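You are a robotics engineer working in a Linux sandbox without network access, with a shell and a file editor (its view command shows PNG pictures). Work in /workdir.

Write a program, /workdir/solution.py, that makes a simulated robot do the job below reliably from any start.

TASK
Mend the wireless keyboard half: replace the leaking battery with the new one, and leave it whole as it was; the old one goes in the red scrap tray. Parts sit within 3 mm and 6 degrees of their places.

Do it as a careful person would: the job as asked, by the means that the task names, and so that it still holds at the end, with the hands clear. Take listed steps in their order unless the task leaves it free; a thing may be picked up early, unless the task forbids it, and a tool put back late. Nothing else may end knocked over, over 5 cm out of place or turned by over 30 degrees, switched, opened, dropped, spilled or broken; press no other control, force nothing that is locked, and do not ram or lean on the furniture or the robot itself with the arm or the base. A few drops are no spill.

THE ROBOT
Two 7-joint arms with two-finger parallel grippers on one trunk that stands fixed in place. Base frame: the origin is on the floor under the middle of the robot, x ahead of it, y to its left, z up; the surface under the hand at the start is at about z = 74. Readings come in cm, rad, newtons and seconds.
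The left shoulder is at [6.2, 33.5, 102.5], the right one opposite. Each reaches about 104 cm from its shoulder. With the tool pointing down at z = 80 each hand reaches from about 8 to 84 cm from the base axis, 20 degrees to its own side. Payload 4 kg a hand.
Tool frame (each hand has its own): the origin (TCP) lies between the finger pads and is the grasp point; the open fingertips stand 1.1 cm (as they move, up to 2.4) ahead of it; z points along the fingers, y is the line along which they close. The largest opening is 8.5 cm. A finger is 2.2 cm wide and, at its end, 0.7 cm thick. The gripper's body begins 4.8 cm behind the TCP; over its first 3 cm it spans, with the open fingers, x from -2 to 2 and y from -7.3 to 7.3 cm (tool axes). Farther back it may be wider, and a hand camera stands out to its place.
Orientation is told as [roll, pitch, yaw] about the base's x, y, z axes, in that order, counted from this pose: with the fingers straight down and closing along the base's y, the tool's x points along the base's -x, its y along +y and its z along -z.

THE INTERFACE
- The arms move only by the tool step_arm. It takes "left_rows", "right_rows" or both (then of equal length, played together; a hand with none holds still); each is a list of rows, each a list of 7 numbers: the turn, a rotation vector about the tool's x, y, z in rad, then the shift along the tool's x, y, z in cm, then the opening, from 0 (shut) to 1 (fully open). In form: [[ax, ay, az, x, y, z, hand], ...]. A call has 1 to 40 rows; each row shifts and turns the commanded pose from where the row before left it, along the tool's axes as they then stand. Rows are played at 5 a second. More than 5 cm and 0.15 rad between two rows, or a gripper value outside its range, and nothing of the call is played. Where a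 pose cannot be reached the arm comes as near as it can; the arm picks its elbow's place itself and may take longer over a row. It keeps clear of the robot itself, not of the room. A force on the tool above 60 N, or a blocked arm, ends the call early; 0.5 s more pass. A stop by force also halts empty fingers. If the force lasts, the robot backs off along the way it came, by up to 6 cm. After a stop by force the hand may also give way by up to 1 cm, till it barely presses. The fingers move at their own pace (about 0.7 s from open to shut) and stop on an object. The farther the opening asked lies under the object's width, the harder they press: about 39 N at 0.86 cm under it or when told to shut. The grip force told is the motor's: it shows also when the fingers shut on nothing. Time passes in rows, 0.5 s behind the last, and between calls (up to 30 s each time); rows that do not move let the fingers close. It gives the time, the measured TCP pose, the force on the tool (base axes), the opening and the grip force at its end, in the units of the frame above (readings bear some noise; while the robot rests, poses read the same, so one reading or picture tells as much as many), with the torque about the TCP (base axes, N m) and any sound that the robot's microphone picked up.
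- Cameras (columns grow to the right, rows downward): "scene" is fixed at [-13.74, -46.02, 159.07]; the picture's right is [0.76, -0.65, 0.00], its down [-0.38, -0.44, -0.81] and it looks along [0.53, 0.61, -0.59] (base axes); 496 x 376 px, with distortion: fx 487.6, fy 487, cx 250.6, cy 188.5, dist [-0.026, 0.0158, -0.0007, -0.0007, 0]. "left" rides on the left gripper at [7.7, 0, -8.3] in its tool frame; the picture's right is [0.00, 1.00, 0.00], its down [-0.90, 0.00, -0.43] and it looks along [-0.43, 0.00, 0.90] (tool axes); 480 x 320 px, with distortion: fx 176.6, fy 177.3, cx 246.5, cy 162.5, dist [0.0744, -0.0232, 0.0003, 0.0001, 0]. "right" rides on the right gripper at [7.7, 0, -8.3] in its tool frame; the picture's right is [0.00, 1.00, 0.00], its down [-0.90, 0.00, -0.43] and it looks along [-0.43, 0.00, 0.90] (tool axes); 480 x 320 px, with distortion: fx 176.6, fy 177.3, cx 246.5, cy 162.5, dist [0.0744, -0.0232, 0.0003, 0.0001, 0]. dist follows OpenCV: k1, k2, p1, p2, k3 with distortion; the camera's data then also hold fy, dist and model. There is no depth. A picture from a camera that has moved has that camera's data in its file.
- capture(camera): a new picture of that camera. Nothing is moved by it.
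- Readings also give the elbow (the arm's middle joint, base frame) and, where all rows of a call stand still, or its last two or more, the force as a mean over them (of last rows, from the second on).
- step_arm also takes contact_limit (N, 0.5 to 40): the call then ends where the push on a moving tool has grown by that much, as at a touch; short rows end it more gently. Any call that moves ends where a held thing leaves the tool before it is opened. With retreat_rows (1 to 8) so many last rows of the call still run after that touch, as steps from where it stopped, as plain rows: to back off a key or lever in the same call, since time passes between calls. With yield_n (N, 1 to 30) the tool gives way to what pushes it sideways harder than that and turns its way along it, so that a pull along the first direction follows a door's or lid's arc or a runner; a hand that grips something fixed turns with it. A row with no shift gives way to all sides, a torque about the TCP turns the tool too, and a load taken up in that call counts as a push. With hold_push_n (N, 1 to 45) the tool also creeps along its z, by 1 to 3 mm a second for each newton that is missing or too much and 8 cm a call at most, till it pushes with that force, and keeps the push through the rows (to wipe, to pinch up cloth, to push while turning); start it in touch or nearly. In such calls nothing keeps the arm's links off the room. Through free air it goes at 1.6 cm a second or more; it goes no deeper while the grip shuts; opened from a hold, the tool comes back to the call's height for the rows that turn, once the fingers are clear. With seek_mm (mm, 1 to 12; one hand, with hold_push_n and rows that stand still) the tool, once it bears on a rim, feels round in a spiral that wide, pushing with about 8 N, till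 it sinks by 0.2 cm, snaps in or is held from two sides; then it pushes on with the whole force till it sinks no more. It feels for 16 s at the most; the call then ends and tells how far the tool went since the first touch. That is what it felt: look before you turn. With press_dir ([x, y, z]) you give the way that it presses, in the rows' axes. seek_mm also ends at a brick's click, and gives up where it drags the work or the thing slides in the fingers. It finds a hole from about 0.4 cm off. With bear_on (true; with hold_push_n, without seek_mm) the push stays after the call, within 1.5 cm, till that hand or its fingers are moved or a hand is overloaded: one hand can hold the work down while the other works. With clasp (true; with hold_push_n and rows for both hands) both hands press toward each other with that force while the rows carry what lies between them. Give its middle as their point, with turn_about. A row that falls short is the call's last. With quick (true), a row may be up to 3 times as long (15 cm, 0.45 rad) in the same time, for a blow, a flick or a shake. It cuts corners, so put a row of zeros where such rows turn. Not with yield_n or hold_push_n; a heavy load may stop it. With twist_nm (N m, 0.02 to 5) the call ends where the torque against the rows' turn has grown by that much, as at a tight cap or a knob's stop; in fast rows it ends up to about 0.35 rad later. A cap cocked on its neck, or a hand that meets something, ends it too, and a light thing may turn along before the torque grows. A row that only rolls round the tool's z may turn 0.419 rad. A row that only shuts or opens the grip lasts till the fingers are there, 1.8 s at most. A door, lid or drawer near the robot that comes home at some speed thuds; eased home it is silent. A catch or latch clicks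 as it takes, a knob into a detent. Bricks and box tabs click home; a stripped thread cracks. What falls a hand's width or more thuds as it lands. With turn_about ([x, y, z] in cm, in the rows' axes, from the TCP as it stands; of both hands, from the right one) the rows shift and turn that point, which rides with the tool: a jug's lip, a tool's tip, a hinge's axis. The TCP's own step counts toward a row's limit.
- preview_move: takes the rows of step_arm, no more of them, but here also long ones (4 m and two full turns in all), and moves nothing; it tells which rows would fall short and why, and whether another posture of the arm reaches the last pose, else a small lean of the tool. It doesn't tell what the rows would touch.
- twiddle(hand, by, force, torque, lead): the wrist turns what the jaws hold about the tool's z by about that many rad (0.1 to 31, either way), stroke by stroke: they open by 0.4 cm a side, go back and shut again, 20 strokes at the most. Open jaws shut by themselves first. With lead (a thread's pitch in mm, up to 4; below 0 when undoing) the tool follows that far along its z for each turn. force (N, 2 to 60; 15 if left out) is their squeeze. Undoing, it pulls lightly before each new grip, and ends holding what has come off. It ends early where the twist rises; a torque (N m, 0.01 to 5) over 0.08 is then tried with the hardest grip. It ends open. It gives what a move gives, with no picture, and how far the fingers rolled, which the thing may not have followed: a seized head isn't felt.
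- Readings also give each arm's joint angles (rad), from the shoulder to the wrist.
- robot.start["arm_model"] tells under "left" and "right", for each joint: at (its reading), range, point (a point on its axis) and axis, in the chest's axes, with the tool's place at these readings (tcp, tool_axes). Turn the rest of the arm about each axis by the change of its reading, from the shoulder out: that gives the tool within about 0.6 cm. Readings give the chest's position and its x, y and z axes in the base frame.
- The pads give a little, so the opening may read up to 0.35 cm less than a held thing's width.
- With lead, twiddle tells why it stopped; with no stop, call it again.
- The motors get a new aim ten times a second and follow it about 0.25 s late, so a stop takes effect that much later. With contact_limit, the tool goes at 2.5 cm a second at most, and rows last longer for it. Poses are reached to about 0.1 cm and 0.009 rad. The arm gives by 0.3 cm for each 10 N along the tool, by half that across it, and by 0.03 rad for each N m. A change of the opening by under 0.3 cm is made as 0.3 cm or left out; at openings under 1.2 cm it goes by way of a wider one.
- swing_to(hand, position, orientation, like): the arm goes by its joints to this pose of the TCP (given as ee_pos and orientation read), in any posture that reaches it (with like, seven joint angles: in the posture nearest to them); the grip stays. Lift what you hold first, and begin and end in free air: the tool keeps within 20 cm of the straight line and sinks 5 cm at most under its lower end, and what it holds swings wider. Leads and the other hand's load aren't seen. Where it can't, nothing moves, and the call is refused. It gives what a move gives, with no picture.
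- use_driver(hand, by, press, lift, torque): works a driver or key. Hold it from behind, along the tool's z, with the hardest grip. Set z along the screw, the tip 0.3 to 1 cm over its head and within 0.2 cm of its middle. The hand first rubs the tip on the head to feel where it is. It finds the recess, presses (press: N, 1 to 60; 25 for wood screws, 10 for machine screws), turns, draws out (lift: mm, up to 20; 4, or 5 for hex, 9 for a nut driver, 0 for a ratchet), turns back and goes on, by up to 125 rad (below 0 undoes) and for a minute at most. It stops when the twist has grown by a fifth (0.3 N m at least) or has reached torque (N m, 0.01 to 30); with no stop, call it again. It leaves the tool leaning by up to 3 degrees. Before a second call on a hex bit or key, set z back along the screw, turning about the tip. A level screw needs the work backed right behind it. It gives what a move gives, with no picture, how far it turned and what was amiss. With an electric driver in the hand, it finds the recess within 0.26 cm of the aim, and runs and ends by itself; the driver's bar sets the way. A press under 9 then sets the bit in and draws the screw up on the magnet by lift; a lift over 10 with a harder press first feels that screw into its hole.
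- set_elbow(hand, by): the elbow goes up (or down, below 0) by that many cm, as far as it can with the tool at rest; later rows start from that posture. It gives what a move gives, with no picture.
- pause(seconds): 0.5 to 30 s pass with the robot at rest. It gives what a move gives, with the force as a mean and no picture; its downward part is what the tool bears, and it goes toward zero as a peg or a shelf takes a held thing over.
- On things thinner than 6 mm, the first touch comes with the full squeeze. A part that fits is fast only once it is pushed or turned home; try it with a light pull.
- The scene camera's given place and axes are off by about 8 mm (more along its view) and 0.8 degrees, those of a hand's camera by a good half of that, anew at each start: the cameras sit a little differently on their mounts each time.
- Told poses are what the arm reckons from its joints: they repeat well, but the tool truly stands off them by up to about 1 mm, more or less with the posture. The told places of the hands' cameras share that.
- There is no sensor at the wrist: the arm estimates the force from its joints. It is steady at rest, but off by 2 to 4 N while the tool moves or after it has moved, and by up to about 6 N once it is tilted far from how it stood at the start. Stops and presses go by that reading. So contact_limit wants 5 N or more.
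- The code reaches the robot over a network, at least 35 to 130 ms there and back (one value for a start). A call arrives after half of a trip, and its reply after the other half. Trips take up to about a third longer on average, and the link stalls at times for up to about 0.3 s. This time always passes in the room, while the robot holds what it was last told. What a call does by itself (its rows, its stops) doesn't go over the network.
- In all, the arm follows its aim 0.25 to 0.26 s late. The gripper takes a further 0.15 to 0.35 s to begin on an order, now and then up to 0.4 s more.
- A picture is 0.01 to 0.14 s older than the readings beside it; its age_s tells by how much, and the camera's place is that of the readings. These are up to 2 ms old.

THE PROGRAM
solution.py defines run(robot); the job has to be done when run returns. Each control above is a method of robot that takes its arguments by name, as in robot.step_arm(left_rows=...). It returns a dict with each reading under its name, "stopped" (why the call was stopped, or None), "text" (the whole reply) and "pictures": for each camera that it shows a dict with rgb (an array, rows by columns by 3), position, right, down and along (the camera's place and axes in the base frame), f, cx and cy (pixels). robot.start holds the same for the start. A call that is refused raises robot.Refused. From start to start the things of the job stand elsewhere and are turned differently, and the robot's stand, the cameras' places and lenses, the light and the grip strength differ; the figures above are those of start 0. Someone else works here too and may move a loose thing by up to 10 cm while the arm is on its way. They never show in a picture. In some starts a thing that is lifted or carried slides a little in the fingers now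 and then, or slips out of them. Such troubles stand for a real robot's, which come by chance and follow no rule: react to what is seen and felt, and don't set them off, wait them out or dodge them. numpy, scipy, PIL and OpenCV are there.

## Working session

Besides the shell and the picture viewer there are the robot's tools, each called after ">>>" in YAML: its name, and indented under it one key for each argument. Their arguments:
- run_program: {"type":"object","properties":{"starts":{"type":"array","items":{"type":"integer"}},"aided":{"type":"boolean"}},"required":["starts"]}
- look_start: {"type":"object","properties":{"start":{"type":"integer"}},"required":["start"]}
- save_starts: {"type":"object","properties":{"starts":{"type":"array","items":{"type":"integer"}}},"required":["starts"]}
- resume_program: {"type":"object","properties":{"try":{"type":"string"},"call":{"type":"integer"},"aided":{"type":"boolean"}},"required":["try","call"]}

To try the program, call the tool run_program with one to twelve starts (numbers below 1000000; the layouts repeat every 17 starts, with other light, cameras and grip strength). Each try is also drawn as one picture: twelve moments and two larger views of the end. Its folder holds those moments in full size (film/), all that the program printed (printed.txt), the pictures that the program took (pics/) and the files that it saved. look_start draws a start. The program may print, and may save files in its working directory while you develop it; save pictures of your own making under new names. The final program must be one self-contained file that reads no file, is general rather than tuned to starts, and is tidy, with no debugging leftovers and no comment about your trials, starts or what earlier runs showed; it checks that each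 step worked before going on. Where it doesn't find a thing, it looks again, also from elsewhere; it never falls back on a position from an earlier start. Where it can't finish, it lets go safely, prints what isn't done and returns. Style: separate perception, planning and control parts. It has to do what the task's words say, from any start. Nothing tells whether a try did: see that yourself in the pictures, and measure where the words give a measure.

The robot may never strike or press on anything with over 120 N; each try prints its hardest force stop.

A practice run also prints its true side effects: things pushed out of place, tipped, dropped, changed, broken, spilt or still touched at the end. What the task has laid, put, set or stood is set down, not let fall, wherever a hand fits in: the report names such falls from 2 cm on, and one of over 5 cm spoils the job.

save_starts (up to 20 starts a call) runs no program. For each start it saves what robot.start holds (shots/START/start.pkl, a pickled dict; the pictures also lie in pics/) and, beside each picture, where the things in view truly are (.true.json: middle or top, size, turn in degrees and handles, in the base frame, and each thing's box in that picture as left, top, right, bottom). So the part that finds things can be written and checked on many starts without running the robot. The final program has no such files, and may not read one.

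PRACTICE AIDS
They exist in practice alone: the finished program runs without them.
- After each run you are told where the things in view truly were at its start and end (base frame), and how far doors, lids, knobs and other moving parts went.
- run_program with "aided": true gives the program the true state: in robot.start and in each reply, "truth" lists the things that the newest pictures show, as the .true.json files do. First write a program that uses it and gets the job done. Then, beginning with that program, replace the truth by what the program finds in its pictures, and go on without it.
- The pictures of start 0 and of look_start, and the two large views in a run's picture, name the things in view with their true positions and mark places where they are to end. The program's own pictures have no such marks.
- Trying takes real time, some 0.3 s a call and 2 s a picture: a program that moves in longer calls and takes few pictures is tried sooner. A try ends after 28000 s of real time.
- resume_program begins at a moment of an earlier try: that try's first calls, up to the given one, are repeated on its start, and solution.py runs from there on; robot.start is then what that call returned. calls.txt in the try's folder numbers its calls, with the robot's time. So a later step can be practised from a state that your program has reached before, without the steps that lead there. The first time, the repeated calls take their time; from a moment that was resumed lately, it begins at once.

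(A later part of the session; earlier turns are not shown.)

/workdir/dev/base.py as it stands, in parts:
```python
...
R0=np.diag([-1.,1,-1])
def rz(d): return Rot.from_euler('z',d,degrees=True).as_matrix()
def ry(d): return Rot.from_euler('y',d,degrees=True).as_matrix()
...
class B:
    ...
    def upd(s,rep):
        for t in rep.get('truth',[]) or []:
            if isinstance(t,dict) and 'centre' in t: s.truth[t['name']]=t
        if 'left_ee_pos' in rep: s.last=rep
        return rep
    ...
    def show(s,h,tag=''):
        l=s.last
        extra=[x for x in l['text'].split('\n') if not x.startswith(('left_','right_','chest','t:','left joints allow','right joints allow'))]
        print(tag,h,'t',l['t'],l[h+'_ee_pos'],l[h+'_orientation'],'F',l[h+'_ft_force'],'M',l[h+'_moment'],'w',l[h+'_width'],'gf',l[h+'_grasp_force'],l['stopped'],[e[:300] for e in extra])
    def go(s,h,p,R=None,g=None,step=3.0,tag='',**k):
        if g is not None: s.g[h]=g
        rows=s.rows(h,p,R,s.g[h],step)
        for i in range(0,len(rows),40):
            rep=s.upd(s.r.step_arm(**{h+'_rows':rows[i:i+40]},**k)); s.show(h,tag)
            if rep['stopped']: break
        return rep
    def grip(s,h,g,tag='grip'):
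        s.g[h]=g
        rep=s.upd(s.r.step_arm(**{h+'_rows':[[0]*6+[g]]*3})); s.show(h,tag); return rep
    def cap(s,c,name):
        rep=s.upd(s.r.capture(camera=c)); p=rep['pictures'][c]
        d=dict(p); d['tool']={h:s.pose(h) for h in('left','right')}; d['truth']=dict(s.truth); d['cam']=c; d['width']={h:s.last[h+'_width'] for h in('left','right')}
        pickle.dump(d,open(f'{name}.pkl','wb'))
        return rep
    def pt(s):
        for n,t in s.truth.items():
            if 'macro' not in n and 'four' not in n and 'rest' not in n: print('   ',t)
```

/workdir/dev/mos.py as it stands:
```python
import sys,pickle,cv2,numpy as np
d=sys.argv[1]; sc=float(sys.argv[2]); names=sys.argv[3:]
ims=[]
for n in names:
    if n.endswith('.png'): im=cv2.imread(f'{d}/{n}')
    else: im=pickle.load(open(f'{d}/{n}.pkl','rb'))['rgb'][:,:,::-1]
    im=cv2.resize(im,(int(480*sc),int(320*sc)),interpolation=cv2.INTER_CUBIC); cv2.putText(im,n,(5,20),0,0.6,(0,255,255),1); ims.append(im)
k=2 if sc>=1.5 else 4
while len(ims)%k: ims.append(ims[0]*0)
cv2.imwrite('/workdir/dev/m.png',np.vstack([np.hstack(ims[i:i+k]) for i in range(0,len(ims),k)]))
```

>>> run_program:
  starts: [7]
  aided: true

```text
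start 7: the program ran to its end; ended at 18 s after 16 calls; force stops 0; side effects: wh guard is still touched; picture: runs/003_start7/film.png
truly, at the start (base frame, cm): wireless keyboard half middle [37.6, 24.4, 75.5], turned -91.0 degrees; new battery middle [48.5, 31.8, 74.5], turned 107.0 degrees; controller guard middle [37.6, 18.8, 77.1], turned -91.0 degrees; red scrap tray top [45.0, 5.0, 74.4], turned -90.0 degrees; red scrap tray middle [45.0, 5.0, 75.2], turned -90.0 degrees; battery leaflet middle [63.7, 22.5, 87.3], turned -90.0 degrees; macro pad board middle [36.8, -17.0, 76.4], turned -89.0 degrees; four-key switch plate middle [46.2, -17.0, 75.7], turned -91.0 degrees; board rest middle [41.5, -17.0, 74.7], turned -90.0 degrees
truly, at the end (base frame, cm): wireless keyboard half middle [37.6, 24.4, 75.5], turned -91.0 degrees; new battery middle [48.5, 31.8, 74.5], turned 107.0 degrees; controller board middle [37.6, 18.8, 77.3], turned -91.0 degrees; controller guard middle [37.6, 18.9, 81.6], turned -91.0 degrees; leaking battery middle [37.6, 18.8, 76.2], turned -91.0 degrees; red scrap tray top [45.0, 5.0, 74.4], turned -90.0 degrees; red scrap tray middle [45.0, 5.0, 75.2], turned -90.0 degrees; battery leaflet middle [63.7, 22.5, 87.3], turned -90.0 degrees; macro pad board middle [36.8, -17.0, 76.4], turned -89.0 degrees; board rest middle [41.5, -17.0, 74.7], turned -90.0 degrees; four-key switch plate middle [46.2, -17.0, 75.7], turned -91.0 degrees
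 'tilt': 0, 'foot_top_z': [76.5, 79.3]} {'name': 'wireless keyboard half', 'centre': [37.6, 24.4, 75.5], 'size': [17.6, 10.4, 3.1], 'yaw': -91.0, 'tilt': 0, 'foot_top_z': [74.0, 77.1]}
 left t 14.4 [37.63, 18.8, 79.52] [-0.002, 0.0, -0.016] F [1.5, -0.5, -2.0] M [0.14, 0.09, 0.14] w 4.64 gf 31.5 None []
{'name': 'controller guard', 'centre': [37.6, 18.8, 78.0], 'size': [4.6, 7.8, 2.8], 'yaw': -91.0, 'tilt': 0, 'foot_top_z': [76.6, 79.4]} {'name': 'wireless keyboard half', 'centre': [37.6, 24.4, 75.5], 'size': [17.6, 10.4, 3.1], 'yaw': -91.0, 'tilt': 0, 'foot_top_z': [74.0, 77.1]}
 left t 15.6 [37.66, 18.8, 79.72] [-0.002, 0.0, -0.016] F [2.0, -0.3, -2.5] M [0.02, 0.09, 0.03] w 4.64 gf 31.4 None []
{'name': 'controller guard', 'centre': [37.7, 18.8, 78.2], 'size': [4.6, 7.8, 2.8], 'yaw': -91.0, 'tilt': 0, 'foot_top_z': [76.8, 79.6]} {'name': 'wireless keyboard half', 'centre': [37.6, 24.4, 75.5], 'size': [17.6, 10.4, 3.1], 'yaw': -91.0, 'tilt': 0, 'foot_top_z': [74.0, 77.1]}
 left t 16.8 [37.65, 18.8, 79.82] [-0.002, 0.0, -0.016] F [1.7, -0.3, -1.7] M [0.06, 0.14, -0.05] w 4.64 gf 31.9 None []
{'name': 'controller guard', 'centre': [37.7, 18.8, 78.3], 'size': [4.6, 7.8, 2.8], 'yaw': -91.0, 'tilt': 0, 'foot_top_z': [76.9, 79.7]} {'name': 'wireless keyboard half', 'centre': [37.6, 24.4, 75.5], 'size': [17.6, 10.4, 3.1], 'yaw': -91.0, 'tilt': 0, 'foot_top_z': [74.0, 77.1]}
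 left t 18.2 [37.55, 18.82, 83.08] [0.0, 0.0, -0.016] F [0.4, 0.0, -0.9] M [-0.08, 0.09, -0.03] w 4.64 gf 32.0 None []
    {'name': 'wireless keyboard half', 'centre': [37.6, 24.4, 75.5], 'size': [17.6, 10.4, 3.1], 'yaw': -91.0, 'tilt': 0, 'foot_top_z': [74.0, 77.1]}
    {'name': 'new battery', 'centre': [48.5, 31.8, 74.5], 'size': [3.0, 4.4, 1.1], 'yaw': 107.0, 'tilt': 0, 'foot_top_z': [74.0, 75.1]}
    {'name': 'controller guard', 'centre': [37.6, 18.9, 81.6], 'size': [4.6, 7.8, 2.8], 'yaw': -91.0, 'tilt': 0, 'foot_top_z': [80.2, 83.0]}
    {'name': 'red scrap tray', 'centre': [45.0, 5.0, 75.2], 'size': [9.0, 9.0, 2.4], 'yaw': -90.0, 'tilt': 0, 'foot_top_z': [74.0, 76.4]}
    {'name': 'battery leaflet', 'centre': [63.7, 22.5, 87.3], 'size': [42.0, 19.3, 26.5], 'yaw': -90.0, 'tilt': 0, 'foot_top_z': [74.0, 100.5]}
    {'name': 'controller board', 'centre': [37.6, 18.8, 77.3], 'size': [3.0, 6.6, 1.4], 'yaw': -91.0, 'tilt': 0, 'foot_top_z': [76.6, 78.0]}
    {'name': 'leaking battery', 'centre': [37.6, 18.8, 76.2], 'size': [3.0, 4.4, 1.1], 'yaw': -91.0, 'tilt': 0, 'foot_top_z': [75.7, 76.8]}
```

```bash
cd /workdir; cut -c1-230 runs/003_start7/printed.txt | head -16; python3 dev/mos.py runs/003_start7 2 a0 a1 a2 s
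```

```text
 left t 2.4 [37.62, 18.82, 85.04] [0.001, 0.0, -0.016] F [0.4, 0.2, 0.9] M [-0.06, -0.17, -0.03] w 6.12 gf 0.0 None []
 left t 5.5 [37.57, 18.83, 78.63] [0.0, 0.0, -0.016] F [0.4, -0.8, -0.3] M [0.15, -0.04, 0.05] w 6.12 gf 0.0 None []
grip left t 7.3 [37.58, 18.81, 78.66] [-0.002, 0.0, -0.016] F [0.3, -1.2, 0.1] M [0.05, -0.03, 0.07] w 4.64 gf 31.8 None []
 left t 8.6 [37.59, 18.8, 78.81] [0.0, 0.0, -0.016] F [0.2, -0.4, -0.8] M [0.11, -0.18, -0.04] w 4.64 gf 32.3 None ['heard: pop']
{'name': 'controller guard', 'centre': [37.6, 18.8, 77.3], 'size': [4.6, 7.8, 2.8], 'yaw': -91.0, 'tilt': 0, 'foot_top_z': [75.9, 78.7]} {'name': 'wireless keyboard half', 'centre': [37.6, 24.4, 75.5], 'size': [17.6, 10.4, 3.1], '
 left t 9.8 [37.62, 18.81, 78.9] [-0.002, 0.0, -0.016] F [-0.1, -0.3, -1.2] M [0.1, -0.17, 0.04] w 4.64 gf 31.1 None []
{'name': 'controller guard', 'centre': [37.6, 18.8, 77.4], 'size': [4.6, 7.8, 2.8], 'yaw': -91.0, 'tilt': 0, 'foot_top_z': [75.9, 78.8]} {'name': 'wireless keyboard half', 'centre': [37.6, 24.4, 75.5], 'size': [17.6, 10.4, 3.1], '
 left t 10.9 [37.58, 18.83, 79.09] [-0.002, 0.0, -0.016] F [1.0, 0.3, -1.8] M [0.02, -0.11, 0.06] w 4.64 gf 31.4 None []
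{'name': 'controller guard', 'centre': [37.6, 18.8, 77.5], 'size': [4.6, 7.8, 2.8], 'yaw': -91.0, 'tilt': 0, 'foot_top_z': [76.1, 78.9]} {'name': 'wireless keyboard half', 'centre': [37.6, 24.4, 75.5], 'size': [17.6, 10.4, 3.1], '
 left t 12.1 [37.66, 18.78, 79.2] [-0.002, 0.0, -0.016] F [1.0, 0.5, -1.7] M [-0.24, -0.15, 0.0] w 4.64 gf 32.2 None []
{'name': 'controller guard', 'centre': [37.7, 18.8, 77.7], 'size': [4.6, 7.8, 2.8], 'yaw': -91.0, 'tilt': 0, 'foot_top_z': [76.3, 79.1]} {'name': 'wireless keyboard half', 'centre': [37.6, 24.4, 75.5], 'size': [17.6, 10.4, 3.1], '
 left t 13.3 [37.65, 18.79, 79.41] [-0.002, 0.0, -0.016] F [1.4, -0.1, -1.7] M [0.01, 0.0, -0.02] w 4.64 gf 31.5 None []
{'name': 'controller guard', 'centre': [37.7, 18.8, 77.9], 'size': [4.6, 7.8, 2.8], 'yaw': -91.0, 'tilt': 0, 'foot_top_z': [76.5, 79.3]} {'name': 'wireless keyboard half', 'centre': [37.6, 24.4, 75.5], 'size': [17.6, 10.4, 3.1], '
 left t 14.4 [37.63, 18.8, 79.52] [-0.002, 0.0, -0.016] F [1.5, -0.5, -2.0] M [0.14, 0.09, 0.14] w 4.64 gf 31.5 None []
{'name': 'controller guard', 'centre': [37.6, 18.8, 78.0], 'size': [4.6, 7.8, 2.8], 'yaw': -91.0, 'tilt': 0, 'foot_top_z': [76.6, 79.4]} {'name': 'wireless keyboard half', 'centre': [37.6, 24.4, 75.5], 'size': [17.6, 10.4, 3.1], '
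 left t 15.6 [37.66, 18.8, 79.72] [-0.002, 0.0, -0.016] F [2.0, -0.3, -2.5] M [0.02, 0.09, 0.03] w 4.64 gf 31.4 None []
```

View /workdir/dev/m.png

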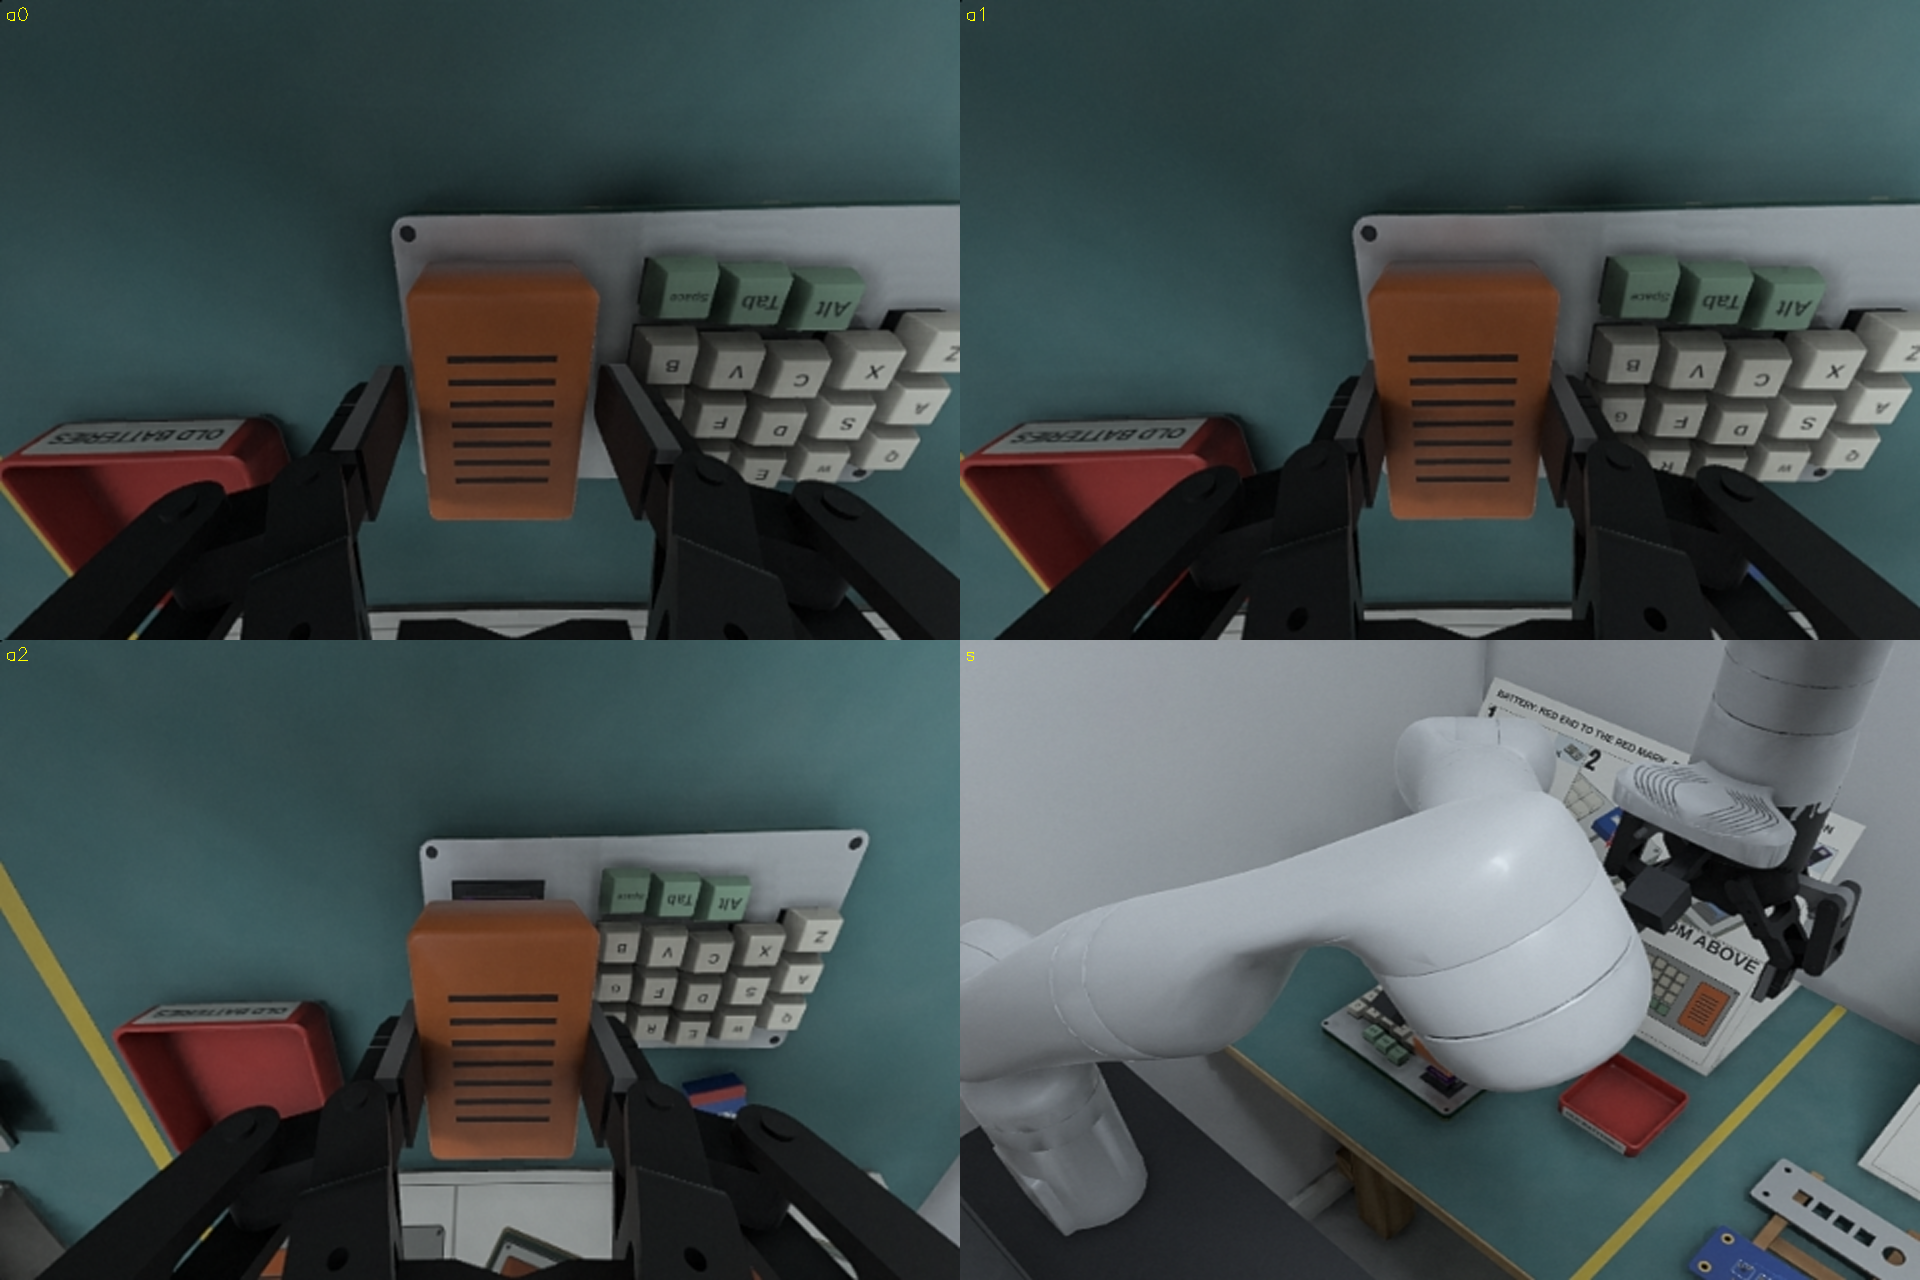

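```bash
cd /workdir; cat > dev/e3.py <<'E'
def views(b,c,yaw,name,g=None,h=5):
    R=rz(yaw)@R0
    b.go('left',c+[2,0,h],R,g=g); b.cap('left',name+'0')
    b.go('left',c+[-3,0,h],R); b.cap('left',name+'1')
    b.go('left',c+[0,2,h],rz(yaw-80)@R0); b.cap('left',name+'2')
    b.go('left',c+[0,-2,h],rz(yaw+80)@R0); b.cap('left',name+'3')
    b.go('left',c+[0,0,h],R)
def run(robot):
    b=B(robot); b.g['left']=0.4
    b.go('right',[38,-25,108])
    c=np.array([37.6,18.8,77.1]); yaw=-1
    R=rz(yaw)@R0
    P=np.array([48.5,16,0])
    b.go('left',P+[0,0,83],R)
    b.go('left',P+[0,0,77.6],R)
    b.go('left',P+[0,0,76.5],R,step=0.15,contact_limit=5)
    b.grip('left',0.8)
    b.go('left',P+[0,0,83],R,g=0.8)
    views(b,c,yaw,'b',g=1)
    b.pt()
    b.go('left',c+[0,0,5],R,g=0.55)
    b.go('left',[37.6,18.8,79.45],R,step=1,contact_limit=6)
    b.cap('left','b4')
    b.grip('left',0.22)
    for i in range(5):
        b.upd(robot.step_arm(left_rows=[[0,0,0,0,0,-0.15,0.22]]+[[0]*6+[0.22]]*2)); b.show('left')
        print(b.truth['controller board'],b.truth['wireless keyboard half'])
    b.go('left',c+[0,0,6],R,step=1)
    b.cap('left','b5'); b.pt()
E
cat dev/base.py dev/e3.py > solution.py
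```

```text
(no output)
```

>>> resume_program:
  try: "003_start7"
  call: 14
  aided: true

```text
start 7: the program ran to its end; ended at 52 s after 26 calls; force stops 0; side effects: wh controller is still touched; picture: runs/004_start7/film.png
truly, at the start (base frame, cm): wireless keyboard half middle [37.6, 24.4, 75.5], turned -91.0 degrees; new battery middle [48.5, 31.8, 74.5], turned 107.0 degrees; controller guard middle [37.6, 18.8, 77.1], turned -91.0 degrees; red scrap tray top [45.0, 5.0, 74.4], turned -90.0 degrees; red scrap tray middle [45.0, 5.0, 75.2], turned -90.0 degrees; battery leaflet middle [63.7, 22.5, 87.3], turned -90.0 degrees; macro pad board middle [36.8, -17.0, 76.4], turned -89.0 degrees; four-key switch plate middle [46.2, -17.0, 75.7], turned -91.0 degrees; board rest middle [41.5, -17.0, 74.7], turned -90.0 degrees
truly, at the end (base frame, cm): wireless keyboard half middle [37.7, 24.4, 75.5], turned -91.0 degrees; new battery middle [48.5, 31.8, 74.5], turned 107.0 degrees; controller board middle [37.6, 18.8, 81.0], turned -90.0 degrees; controller guard middle [48.5, 16.0, 75.4], turned -91.0 degrees; leaking battery middle [37.6, 18.8, 76.2], turned -91.0 degrees; red scrap tray top [45.0, 5.0, 74.4], turned -90.0 degrees; red scrap tray middle [45.0, 5.0, 75.2], turned -90.0 degrees; battery leaflet middle [63.7, 22.5, 87.3], turned -90.0 degrees; macro pad board middle [36.8, -17.0, 76.4], turned -89.0 degrees; four-key switch plate middle [46.2, -17.0, 75.7], turned -91.0 degrees; board rest middle [41.5, -17.0, 74.7], turned -90.0 degrees; macro pad base middle [45.0, -37.5, 75.7], turned -90.0 degrees; macro pad leaflet middle [63.7, -35.5, 87.3], turned -90.0 degrees
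': 0, 'foot_top_z': [76.9, 78.2]} {'name': 'wireless keyboard half', 'centre': [37.7, 24.4, 75.5], 'size': [17.6, 10.4, 3.1], 'yaw': -91.0, 'tilt': 0, 'foot_top_z': [74.0, 77.1]}
 left t 48.3 [37.58, 18.8, 79.89] [0.0, -0.002, -0.021] F [0.5, 0.6, -0.5] M [-0.25, 0.04, 0.01] w 2.99 gf 30.0 None []
{'name': 'controller board', 'centre': [37.6, 18.8, 77.7], 'size': [3.0, 6.6, 1.4], 'yaw': -91.0, 'tilt': 0, 'foot_top_z': [77.1, 78.4]} {'name': 'wireless keyboard half', 'centre': [37.7, 24.4, 75.5], 'size': [17.6, 10.4, 3.1], 'yaw': -91.0, 'tilt': 0, 'foot_top_z': [74.0, 77.1]}
 left t 49.5 [37.58, 18.82, 79.97] [0.0, -0.002, -0.021] F [0.5, 0.5, -0.6] M [-0.21, -0.04, 0.03] w 2.99 gf 30.6 None []
{'name': 'controller board', 'centre': [37.6, 18.8, 77.8], 'size': [3.0, 6.6, 1.4], 'yaw': -91.0, 'tilt': 0, 'foot_top_z': [77.2, 78.5]} {'name': 'wireless keyboard half', 'centre': [37.7, 24.4, 75.5], 'size': [17.6, 10.4, 3.1], 'yaw': -91.0, 'tilt': 0, 'foot_top_z': [74.0, 77.1]}
 left t 50.7 [37.56, 18.81, 80.19] [0.0, -0.002, -0.021] F [0.2, 0.4, -0.8] M [-0.02, -0.01, 0.0] w 2.99 gf 30.7 None []
{'name': 'controller board', 'centre': [37.6, 18.8, 78.0], 'size': [3.0, 6.6, 1.4], 'yaw': -91.0, 'tilt': 0, 'foot_top_z': [77.4, 78.7]} {'name': 'wireless keyboard half', 'centre': [37.7, 24.4, 75.5], 'size': [17.6, 10.4, 3.1], 'yaw': -91.0, 'tilt': 0, 'foot_top_z': [74.0, 77.1]}
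 left t 51.9 [37.62, 18.77, 83.12] [0.002, -0.003, -0.012] F [1.4, 0.3, -0.3] M [-0.07, 0.17, 0.01] w 2.99 gf 30.4 None []
    {'name': 'wireless keyboard half', 'centre': [37.7, 24.4, 75.5], 'size': [17.6, 10.4, 3.1], 'yaw': -91.0, 'tilt': 0, 'foot_top_z': [74.0, 77.1]}
    {'name': 'new battery', 'centre': [48.5, 31.8, 74.5], 'size': [3.0, 4.4, 1.1], 'yaw': 107.0, 'tilt': 0, 'foot_top_z': [74.0, 75.1]}
    {'name': 'controller guard', 'centre': [48.5, 16.0, 75.4], 'size': [4.6, 7.8, 2.8], 'yaw': -91.0, 'tilt': 0, 'foot_top_z': [74.0, 76.8]}
    {'name': 'red scrap tray', 'centre': [45.0, 5.0, 75.2], 'size': [9.0, 9.0, 2.4], 'yaw': -90.0, 'tilt': 0, 'foot_top_z': [74.0, 76.4]}
    {'name': 'battery leaflet', 'centre': [63.7, 22.5, 87.3], 'size': [42.0, 19.3, 26.5], 'yaw': -90.0, 'tilt': 0, 'foot_top_z': [74.0, 100.5]}
    {'name': 'controller board', 'centre': [37.6, 18.8, 81.0], 'size': [3.0, 6.6, 1.4], 'yaw': -90.0, 'tilt': 0, 'foot_top_z': [80.3, 81.7]}
    {'name': 'leaking battery', 'centre': [37.6, 18.8, 76.2], 'size': [3.0, 4.4, 1.1], 'yaw': -91.0, 'tilt': 0, 'foot_top_z': [75.7, 76.8]}
```

```bash
cd /workdir; cut -c1-200 runs/004_start7/printed.txt | head -18; python3 dev/mos.py runs/004_start7 2 b0 b2 b3 b5; tail -3 runs/004_start7/calls.txt
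```

```text
 right t 20.7 [38.0, -25.1, 108.0] [0.002, 0.0, -0.002] F [-0.9, -0.5, -2.0] M [0.03, -0.17, 0.04] w 8.53 gf 0.0 None []
 left t 22.2 [48.53, 15.96, 82.95] [0.002, 0.003, -0.023] F [-0.3, 0.3, -1.4] M [-0.11, 0.05, 0.07] w 4.64 gf 32.0 None []
 left t 23.2 [48.46, 16.01, 77.58] [-0.003, -0.004, -0.016] F [0.3, -0.5, -0.7] M [0.08, -0.18, 0.17] w 4.64 gf 32.3 None []
 left t 25.3 [48.54, 15.96, 76.96] [-0.003, -0.002, -0.016] F [-1.0, -0.7, 0.4] M [0.11, -0.35, 0.22] w 4.64 gf 32.0 stopped in row 8 (left hand): the force on the tool changed by as much as was asked
grip left t 27.1 [48.54, 15.96, 76.96] [-0.003, -0.002, -0.016] F [-0.8, -0.8, -0.2] M [0.11, -0.37, 0.22] w 6.79 gf 0.1 None []
 left t 28.2 [48.49, 16.02, 83.08] [0.003, 0.004, -0.016] F [0.6, -0.2, -0.5] M [-0.11, -0.07, -0.15] w 6.84 gf 0.0 None []
 left t 29.6 [39.61, 18.8, 82.04] [-0.002, -0.004, -0.018] F [0.7, 0.2, -0.6] M [0.18, 0.03, 0.09] w 8.53 gf 0.2 None []
 left t 30.6 [34.65, 18.8, 82.13] [0.004, 0.002, -0.019] F [1.0, -0.4, -0.1] M [0.19, -0.17, 0.04] w 8.53 gf 0.1 None []
 left t 33.3 [37.52, 20.79, 82.06] [-0.002, 0.002, -1.413] F [0.0, 0.0, 0.2] M [-0.02, -0.34, -0.05] w 8.53 gf 0.0 None []
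 left t 38.0 [37.62, 17.57, 82.08] [-0.007, 0.0, 0.907] F [-0.6, 0.0, -1.0] M [0.04, -0.35, -0.06] w 8.53 gf 0.0 None ['left hand out of reach, approached as far as the arm can: row 17 (row 17: joint 
 left t 40.0 [37.59, 18.79, 82.05] [-0.001, 0.009, -0.023] F [-0.4, 1.1, -0.7] M [-0.24, -0.26, 0.01] w 8.53 gf 0.1 None []
    {'name': 'wireless keyboard half', 'centre': [37.6, 24.4, 75.5], 'size': [17.6, 10.4, 3.1], 'yaw': -91.0, 'tilt': 0, 'foot_top_z': [74.0, 77.1]}
    {'name': 'new battery', 'centre': [48.5, 31.8, 74.5], 'size': [3.0, 4.4, 1.1], 'yaw': 107.0, 'tilt': 0, 'foot_top_z': [74.0, 75.1]}
    {'name': 'controller guard', 'centre': [48.5, 16.0, 75.4], 'size': [4.6, 7.8, 2.8], 'yaw': -91.0, 'tilt': 0, 'foot_top_z': [74.0, 76.8]}
    {'name': 'red scrap tray', 'centre': [45.0, 5.0, 75.2], 'size': [9.0, 9.0, 2.4], 'yaw': -90.0, 'tilt': 0, 'foot_top_z': [74.0, 76.4]}
    {'name': 'battery leaflet', 'centre': [63.7, 22.5, 87.3], 'size': [42.0, 19.3, 26.5], 'yaw': -90.0, 'tilt': 0, 'foot_top_z': [74.0, 100.5]}
    {'name': 'controller board', 'centre': [37.6, 18.8, 77.3], 'size': [3.0, 6.6, 1.4], 'yaw': -91.0, 'tilt': 0, 'foot_top_z': [76.6, 78.0]}
    {'name': 'leaking battery', 'centre': [37.6, 18.8, 76.2], 'size': [3.0, 4.4, 1.1], 'yaw': -91.0, 'tilt': 0, 'foot_top_z': [75.7, 76.8]}
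38 50.7 s step_arm
39 51.9 s step_arm
40 51.9 s capture
```

View /workdir/dev/m.png

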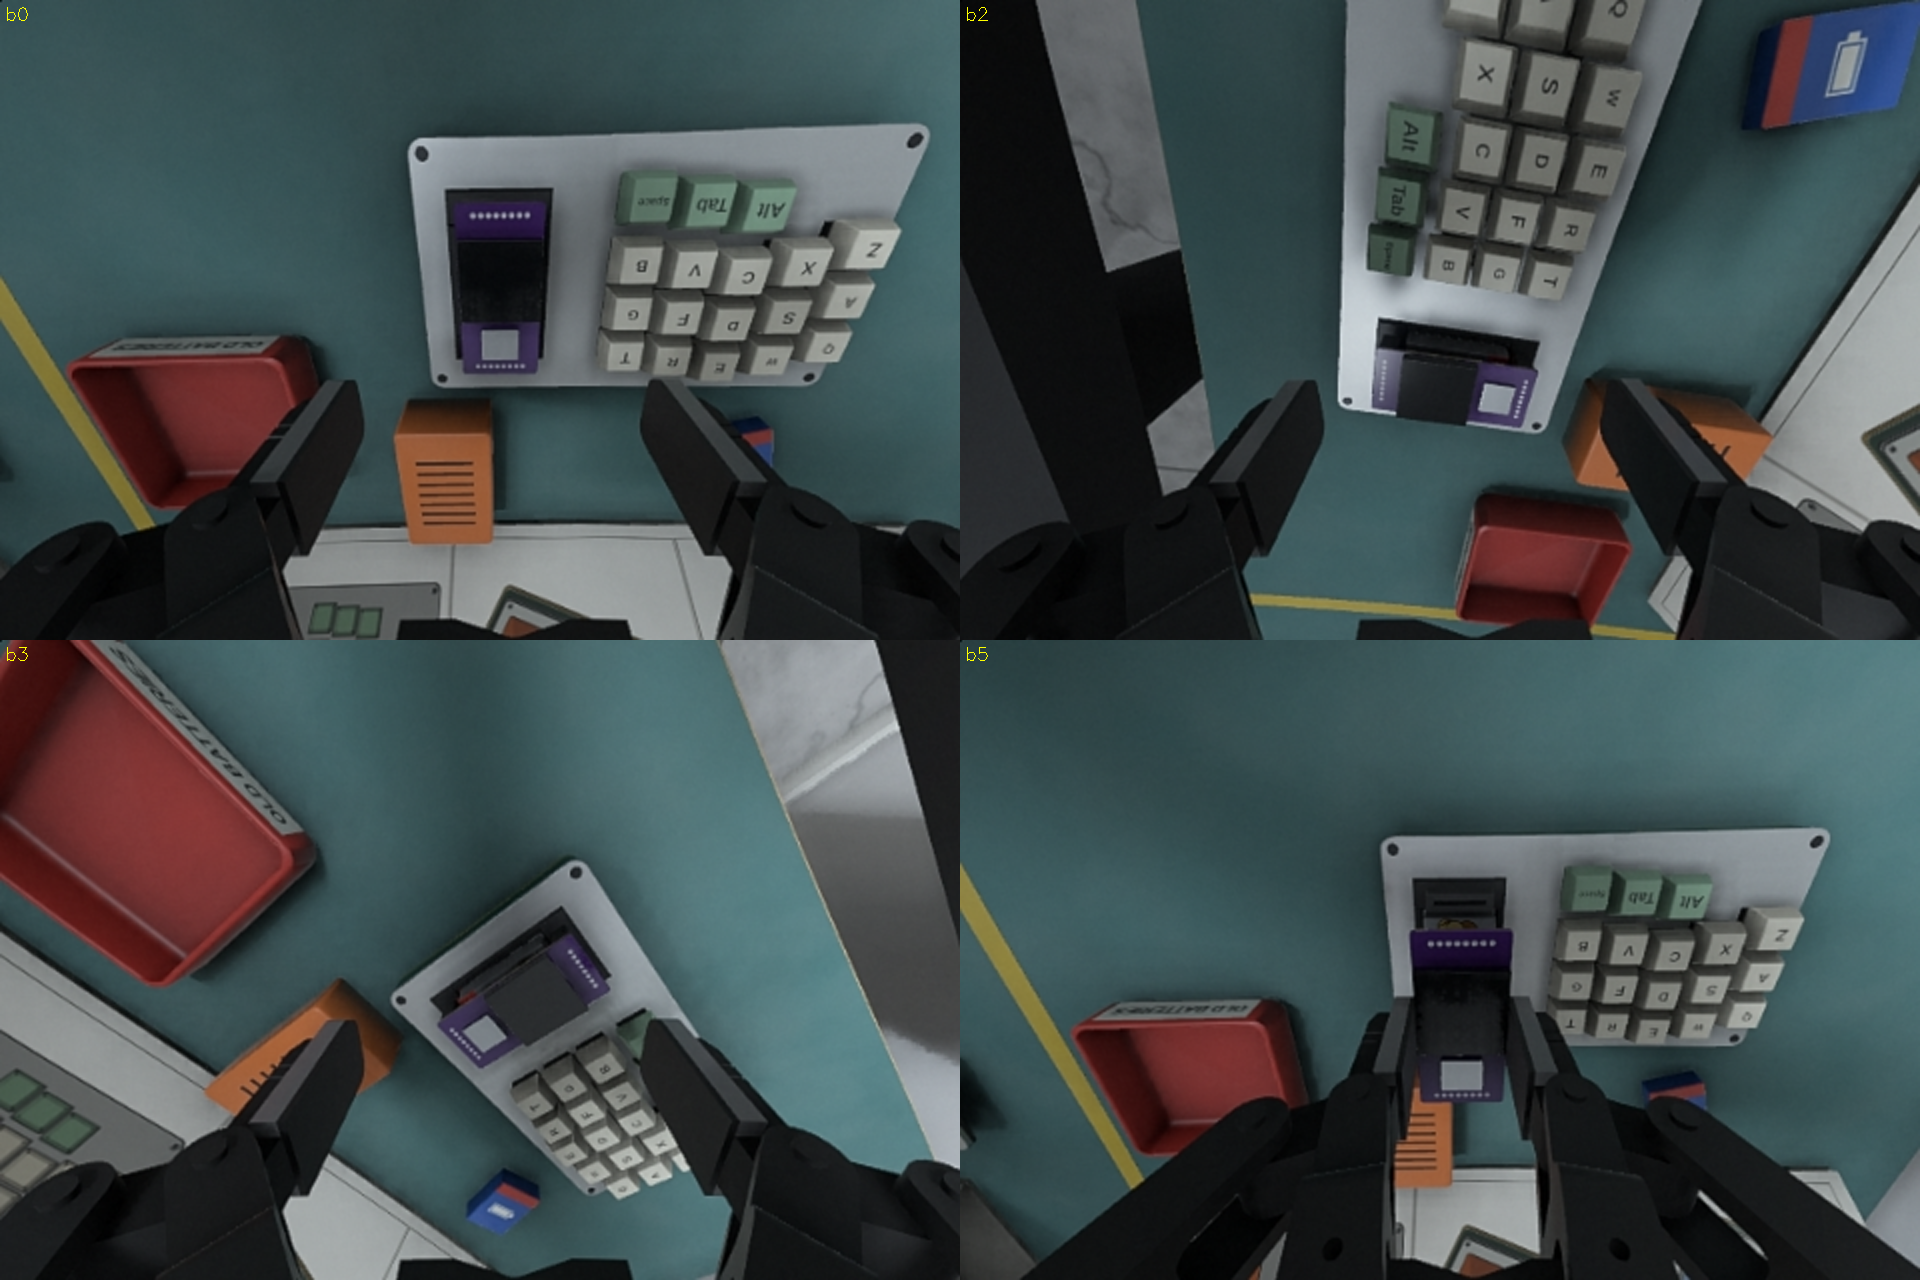

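```bash
cd /workdir; cut -c1-200 runs/004_start7/printed.txt | sed -n 19,24p; cat > dev/e4.py <<'E'
def views(b,c,yaw,name,g=None,h=4):
    R=rz(yaw)@R0
    b.go('left',c+[2,0,h],R,g=g); b.cap('left',name+'0')
    b.go('left',c+[7,0,h],R); b.cap('left',name+'1')
    b.go('left',c+[0,-1,h],rz(yaw-80)@R0); b.cap('left',name+'2')
    b.go('left',c+[0,0,h],R)
def run(robot):
    b=B(robot); b.g['left']=0.22
    c=np.array([37.65,18.8,77.1]); yaw=-1
    R=rz(yaw)@R0
    b.go('right',[37,-5,95],rz(90)@ry(-50)@rz(180)@R0)
    b.go('right',[37,12,86])
    b.cap('right','r0')
    P=np.array([48.5,24,0])
    b.go('left',P+[0,0,83],R)
    b.go('left',P+[0,0,77.6],R)
    b.go('left',P+[0,0,76.5],R,step=0.15,contact_limit=5)
    b.grip('left',0.55)
    b.go('left',P+[0,0,83],R)
    b.cap('right','r1')
    b.go('right',[37,-5,95])
    views(b,c,yaw,'c',g=1)
    b.pt()
    b.go('left',c+[0,0,4],R,g=0.55)
    b.go('left',[37.65,18.8,78.35],R,step=.5,contact_limit=6)
    b.cap('left','c4')
    b.grip('left',0.25)
    for i in range(3):
        b.upd(robot.step_arm(left_rows=[[0,0,0,0,0,-0.15,0.25]]+[[0]*6+[0.25]]*2)); b.show('left')
        print(b.truth['leaking battery'])
    b.go('left',c+[0,0,6],R,step=1)
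    b.cap('left','c5')
    b.go('right',[37,-15,95])
    b.go('left',[45,5,83],R)
    b.go('left',[45,5,78],R)
    b.go('left',[45,5,76],R,step=0.2,contact_limit=5)
    b.grip('left',0.5)
    b.go('left',[45,5,83],R); b.cap('left','t0')
    views(b,c,yaw,'d',g=1)
    b.go('left',c+[10,10,10],R)
    b.go('right',[37,18,86]); b.cap('right','r2')
    b.pt()
E
cat dev/base.py dev/e4.py > solution.py
```

```text
 left t 41.3 [37.6, 18.76, 82.17] [0.0, -0.003, -0.012] F [-0.1, 0.8, -0.2] M [-0.05, -0.34, -0.04] w 4.73 gf 0.1 None []
 left t 43.0 [37.59, 18.84, 79.37] [0.0, -0.002, -0.017] F [0.8, 0.9, 0.0] M [-0.06, -0.05, -0.1] w 4.73 gf 0.0 None []
grip left t 44.8 [37.6, 18.8, 79.4] [0.0, -0.002, -0.021] F [0.8, 0.3, 0.3] M [-0.06, -0.06, 0.03] w 2.99 gf 30.6 None []
 left t 46.0 [37.6, 18.82, 79.53] [0.0, -0.002, -0.021] F [0.4, 0.1, -0.8] M [-0.2, -0.01, 0.15] w 2.99 gf 30.3 None ['heard: pop']
{'name': 'controller board', 'centre': [37.6, 18.8, 77.4], 'size': [3.0, 6.6, 1.4], 'yaw': -91.0, 'tilt': 0, 'foot_top_z': [76.7, 78.1]} {'name': 'wireless keyboard half', 'centre': [37.7, 24.4, 75.5]
 left t 47.2 [37.57, 18.81, 79.67] [0.0, -0.002, -0.021] F [0.3, 0.2, -0.6] M [-0.24, -0.05, 0.11] w 2.99 gf 30.7 None []
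```

>>> resume_program:
  try: "004_start7"
  call: 40
  aided: true

```text
start 7: the program ran to its end; ended at 107 s after 43 calls; force stops 0; side effects: none; picture: runs/005_start7/film.png
truly, at the start (base frame, cm): wireless keyboard half middle [37.6, 24.4, 75.5], turned -91.0 degrees; new battery middle [48.5, 31.8, 74.5], turned 107.0 degrees; controller guard middle [37.6, 18.8, 77.1], turned -91.0 degrees; red scrap tray top [45.0, 5.0, 74.4], turned -90.0 degrees; red scrap tray middle [45.0, 5.0, 75.2], turned -90.0 degrees; battery leaflet middle [63.7, 22.5, 87.3], turned -90.0 degrees; macro pad board middle [36.8, -17.0, 76.4], turned -89.0 degrees; four-key switch plate middle [46.2, -17.0, 75.7], turned -91.0 degrees; board rest middle [41.5, -17.0, 74.7], turned -90.0 degrees
truly, at the end (base frame, cm): wireless keyboard half middle [37.7, 24.4, 75.5], turned -91.0 degrees; new battery middle [48.5, 31.8, 74.5], turned 107.0 degrees; controller board middle [48.5, 24.0, 74.7], turned -91.0 degrees; controller guard middle [48.5, 16.0, 75.4], turned -91.0 degrees; leaking battery middle [44.9, 4.9, 74.9], turned -91.0 degrees; red scrap tray top [45.0, 5.0, 74.4], turned -90.0 degrees; battery leaflet middle [63.7, 22.5, 87.3], turned -90.0 degrees; red scrap tray middle [45.0, 5.0, 75.2], turned -90.0 degrees; macro pad board middle [36.8, -17.0, 76.4], turned -89.0 degrees; board rest middle [41.5, -17.0, 74.7], turned -90.0 degrees; four-key switch plate middle [46.2, -17.0, 75.7], turned -91.0 degrees
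78.06] [-0.005, 0.0, -0.021] F [1.7, 0.0, -0.8] M [0.0, 0.32, 0.26] w 2.99 gf 26.1 None []
 left t 91.3 [44.95, 4.94, 77.37] [-0.002, 0.002, -0.021] F [1.1, 0.2, 0.6] M [0.07, 0.08, 0.26] w 2.99 gf 26.3 stopped in row 7 (left hand): the force on the tool changed by as much as was asked; the commanded pose now lies on the row's line, as far along as the tool got ["stopped in row 7 (left hand): the force on the tool changed by as much as was asked; the commanded pose now lies on the row's line, as far along as the tool got"]
grip left t 92.9 [44.94, 4.94, 77.37] [-0.002, 0.002, -0.021] F [1.1, -0.1, -0.1] M [0.07, 0.05, 0.27] w 4.29 gf 0.2 None []
 left t 93.8 [44.98, 5.07, 83.08] [-0.003, -0.002, -0.014] F [0.2, -1.1, 0.0] M [0.26, -0.05, -0.05] w 4.29 gf 0.2 None []
 left t 95.5 [39.59, 18.79, 81.07] [0.0, -0.004, -0.016] F [-0.4, -0.6, 0.1] M [0.21, -0.27, 0.07] w 8.53 gf 0.1 None []
 left t 96.5 [44.76, 18.81, 81.07] [0.005, 0.002, -0.016] F [-0.8, 0.7, -0.3] M [-0.23, -0.08, -0.03] w 8.53 gf 0.0 None []
 left t 99.2 [37.65, 17.72, 81.04] [-0.003, 0.0, -1.417] F [0.9, 0.9, 0.1] M [0.01, -0.03, 0.03] w 8.53 gf 0.1 None []
 left t 101.8 [37.62, 18.88, 81.21] [-0.002, 0.0, -0.014] F [-0.2, -0.2, 0.5] M [-0.06, -0.27, 0.03] w 8.53 gf 0.1 None []
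 left t 103.6 [47.69, 28.78, 87.1] [-0.002, 0.002, -0.016] F [-0.9, -0.4, -1.1] M [-0.18, -0.34, 0.05] w 8.53 gf 0.0 None []
 right t 106.7 [36.94, 18.06, 86.07] [0.002, 0.873, -1.566] F [-0.8, -3.8, 1.0] M [0.4, -0.2, -0.05] w 8.53 gf 0.0 None []
    {'name': 'wireless keyboard half', 'centre': [37.7, 24.4, 75.5], 'size': [17.6, 10.4, 3.1], 'yaw': -91.0, 'tilt': 0, 'foot_top_z': [74.0, 77.1]}
    {'name': 'new battery', 'centre': [48.5, 31.8, 74.5], 'size': [3.0, 4.4, 1.1], 'yaw': 107.0, 'tilt': 0, 'foot_top_z': [74.0, 75.1]}
    {'name': 'controller board', 'centre': [48.5, 24.0, 74.7], 'size': [3.0, 6.6, 1.4], 'yaw': -91.0, 'tilt': 0, 'foot_top_z': [74.0, 75.3]}
    {'name': 'controller guard', 'centre': [48.5, 16.0, 75.4], 'size': [4.6, 7.8, 2.8], 'yaw': -91.0, 'tilt': 0, 'foot_top_z': [74.0, 76.8]}
    {'name': 'leaking battery', 'centre': [44.9, 4.9, 74.9], 'size': [3.0, 4.4, 1.1], 'yaw': -91.0, 'tilt': 0, 'foot_top_z': [74.4, 75.5]}
    {'name': 'red scrap tray', 'centre': [45.0, 5.0, 75.2], 'size': [9.0, 9.0, 2.4], 'yaw': -90.0, 'tilt': 0, 'foot_top_z': [74.0, 76.4]}
    {'name': 'battery leaflet', 'centre': [63.7, 22.5, 87.3], 'size': [42.0, 19.3, 26.5], 'yaw': -90.0, 'tilt': 0, 'foot_top_z': [74.0, 100.5]}
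```

```bash
cd /workdir; cut -c1-200 runs/005_start7/printed.txt | grep -v "^    {" | head -24; python3 dev/mos.py runs/005_start7 2 r0 r1 r2 c0 c4 d1; tail -3 runs/005_start7/calls.txt
```

```text
 right t 55.1 [37.03, -4.97, 94.99] [0.0, 0.873, -1.571] F [-2.1, -2.8, 1.6] M [0.14, -0.2, -0.34] w 8.53 gf 0.1 None []
 right t 57.1 [36.94, 11.97, 85.93] [0.002, 0.872, -1.568] F [-1.0, -3.5, 0.2] M [0.39, -0.1, -0.08] w 8.53 gf 0.0 None []
 left t 58.8 [48.52, 24.02, 82.89] [0.0, 0.002, -0.021] F [-0.6, -0.3, -0.8] M [-0.02, -0.3, -0.08] w 2.99 gf 30.7 None []
 left t 59.8 [48.48, 23.91, 77.63] [0.0, 0.0, -0.014] F [0.5, -1.1, 0.1] M [0.1, -0.08, 0.05] w 2.99 gf 30.4 None []
 left t 62.4 [48.49, 24.01, 76.83] [0.0, 0.002, -0.023] F [-0.9, 0.3, 0.2] M [0.09, -0.28, 0.1] w 2.99 gf 31.4 stopped in row 8 (left hand): the force on the tool changed by as much as was asked; the 
grip left t 63.9 [48.49, 24.01, 76.84] [0.0, 0.002, -0.021] F [-0.5, 0.3, -0.4] M [0.09, -0.28, 0.1] w 4.67 gf 0.0 None []
 left t 65.2 [48.51, 23.98, 83.02] [0.0, -0.002, -0.012] F [0.3, 1.1, -1.8] M [-0.35, -0.18, -0.02] w 4.67 gf 0.1 None []
 right t 67.4 [36.93, -5.02, 95.01] [0.005, 0.874, -1.568] F [-1.3, -3.0, -0.5] M [0.43, -0.19, -0.16] w 8.53 gf 0.0 None []
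 left t 68.8 [39.6, 18.83, 81.04] [-0.002, -0.007, -0.021] F [2.0, -0.1, -1.1] M [0.09, 0.24, 0.18] w 8.47 gf 0.0 None []
 left t 69.8 [44.63, 18.88, 81.08] [0.005, 0.005, -0.021] F [-0.9, 0.1, -0.9] M [-0.16, -0.37, 0.15] w 8.47 gf 0.0 None []
 left t 72.6 [37.69, 17.72, 81.19] [-0.003, -0.005, -1.408] F [0.6, 0.3, -0.6] M [0.14, -0.12, 0.15] w 8.47 gf 0.0 None []
 left t 75.3 [37.72, 18.81, 81.02] [0.003, 0.0, -0.014] F [0.5, 0.0, 0.1] M [0.04, -0.19, -0.1] w 8.47 gf 0.1 None []
 left t 76.5 [37.6, 18.78, 81.13] [0.002, 0.0, -0.024] F [0.6, 0.6, 0.0] M [-0.02, -0.14, 0.01] w 4.67 gf 0.2 None []
 left t 78.3 [37.69, 18.83, 78.37] [0.002, 0.002, -0.016] F [0.8, 0.3, 1.1] M [-0.16, -0.05, 0.27] w 4.67 gf 0.0 None []
grip left t 80.1 [37.68, 18.84, 78.38] [-0.003, -0.005, -0.016] F [0.8, 0.1, 0.9] M [-0.15, 0.12, 0.22] w 2.99 gf 25.8 None []
 left t 81.3 [37.67, 18.84, 78.49] [-0.003, -0.005, -0.018] F [1.2, 0.2, 0.6] M [-0.21, 0.19, 0.19] w 2.99 gf 26.5 None []
{'name': 'leaking battery', 'centre': [37.6, 18.9, 76.3], 'size': [3.0, 4.4, 1.1], 'yaw': -91.0, 'tilt': 0, 'foot_top_z': [75.8, 76.9]}
 left t 82.5 [37.7, 18.83, 78.66] [-0.003, -0.005, -0.018] F [0.5, 0.4, -0.6] M [-0.18, -0.01, 0.01] w 2.99 gf 26.0 None []
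{'name': 'leaking battery', 'centre': [37.6, 18.9, 76.5], 'size': [3.0, 4.4, 1.1], 'yaw': -91.0, 'tilt': 0, 'foot_top_z': [76.0, 77.1]}
 left t 83.7 [37.64, 18.84, 78.77] [-0.003, -0.005, -0.018] F [0.7, -0.1, -0.9] M [-0.11, 0.07, 0.03] w 2.99 gf 26.3 None []
{'name': 'leaking battery', 'centre': [37.6, 18.8, 76.6], 'size': [3.0, 4.4, 1.1], 'yaw': -91.0, 'tilt': 0, 'foot_top_z': [76.1, 77.2]}
 left t 85.2 [37.68, 18.78, 83.21] [-0.002, 0.006, -0.016] F [0.1, 0.5, -0.9] M [0.04, 0.01, 0.0] w 2.99 gf 25.4 None []
 right t 86.7 [37.03, -15.15, 95.0] [0.007, 0.874, -1.566] F [-1.2, -3.1, -0.3] M [0.39, -0.11, -0.35] w 8.53 gf 0.1 None []
 left t 88.4 [45.04, 4.98, 82.91] [0.005, -0.002, -0.014] F [-0.8, 0.6, -0.1] M [-0.19, -0.07, 0.07] w 2.99 gf 26.2 None []
81 103.6 s step_arm
82 106.7 s step_arm
83 106.8 s capture
```

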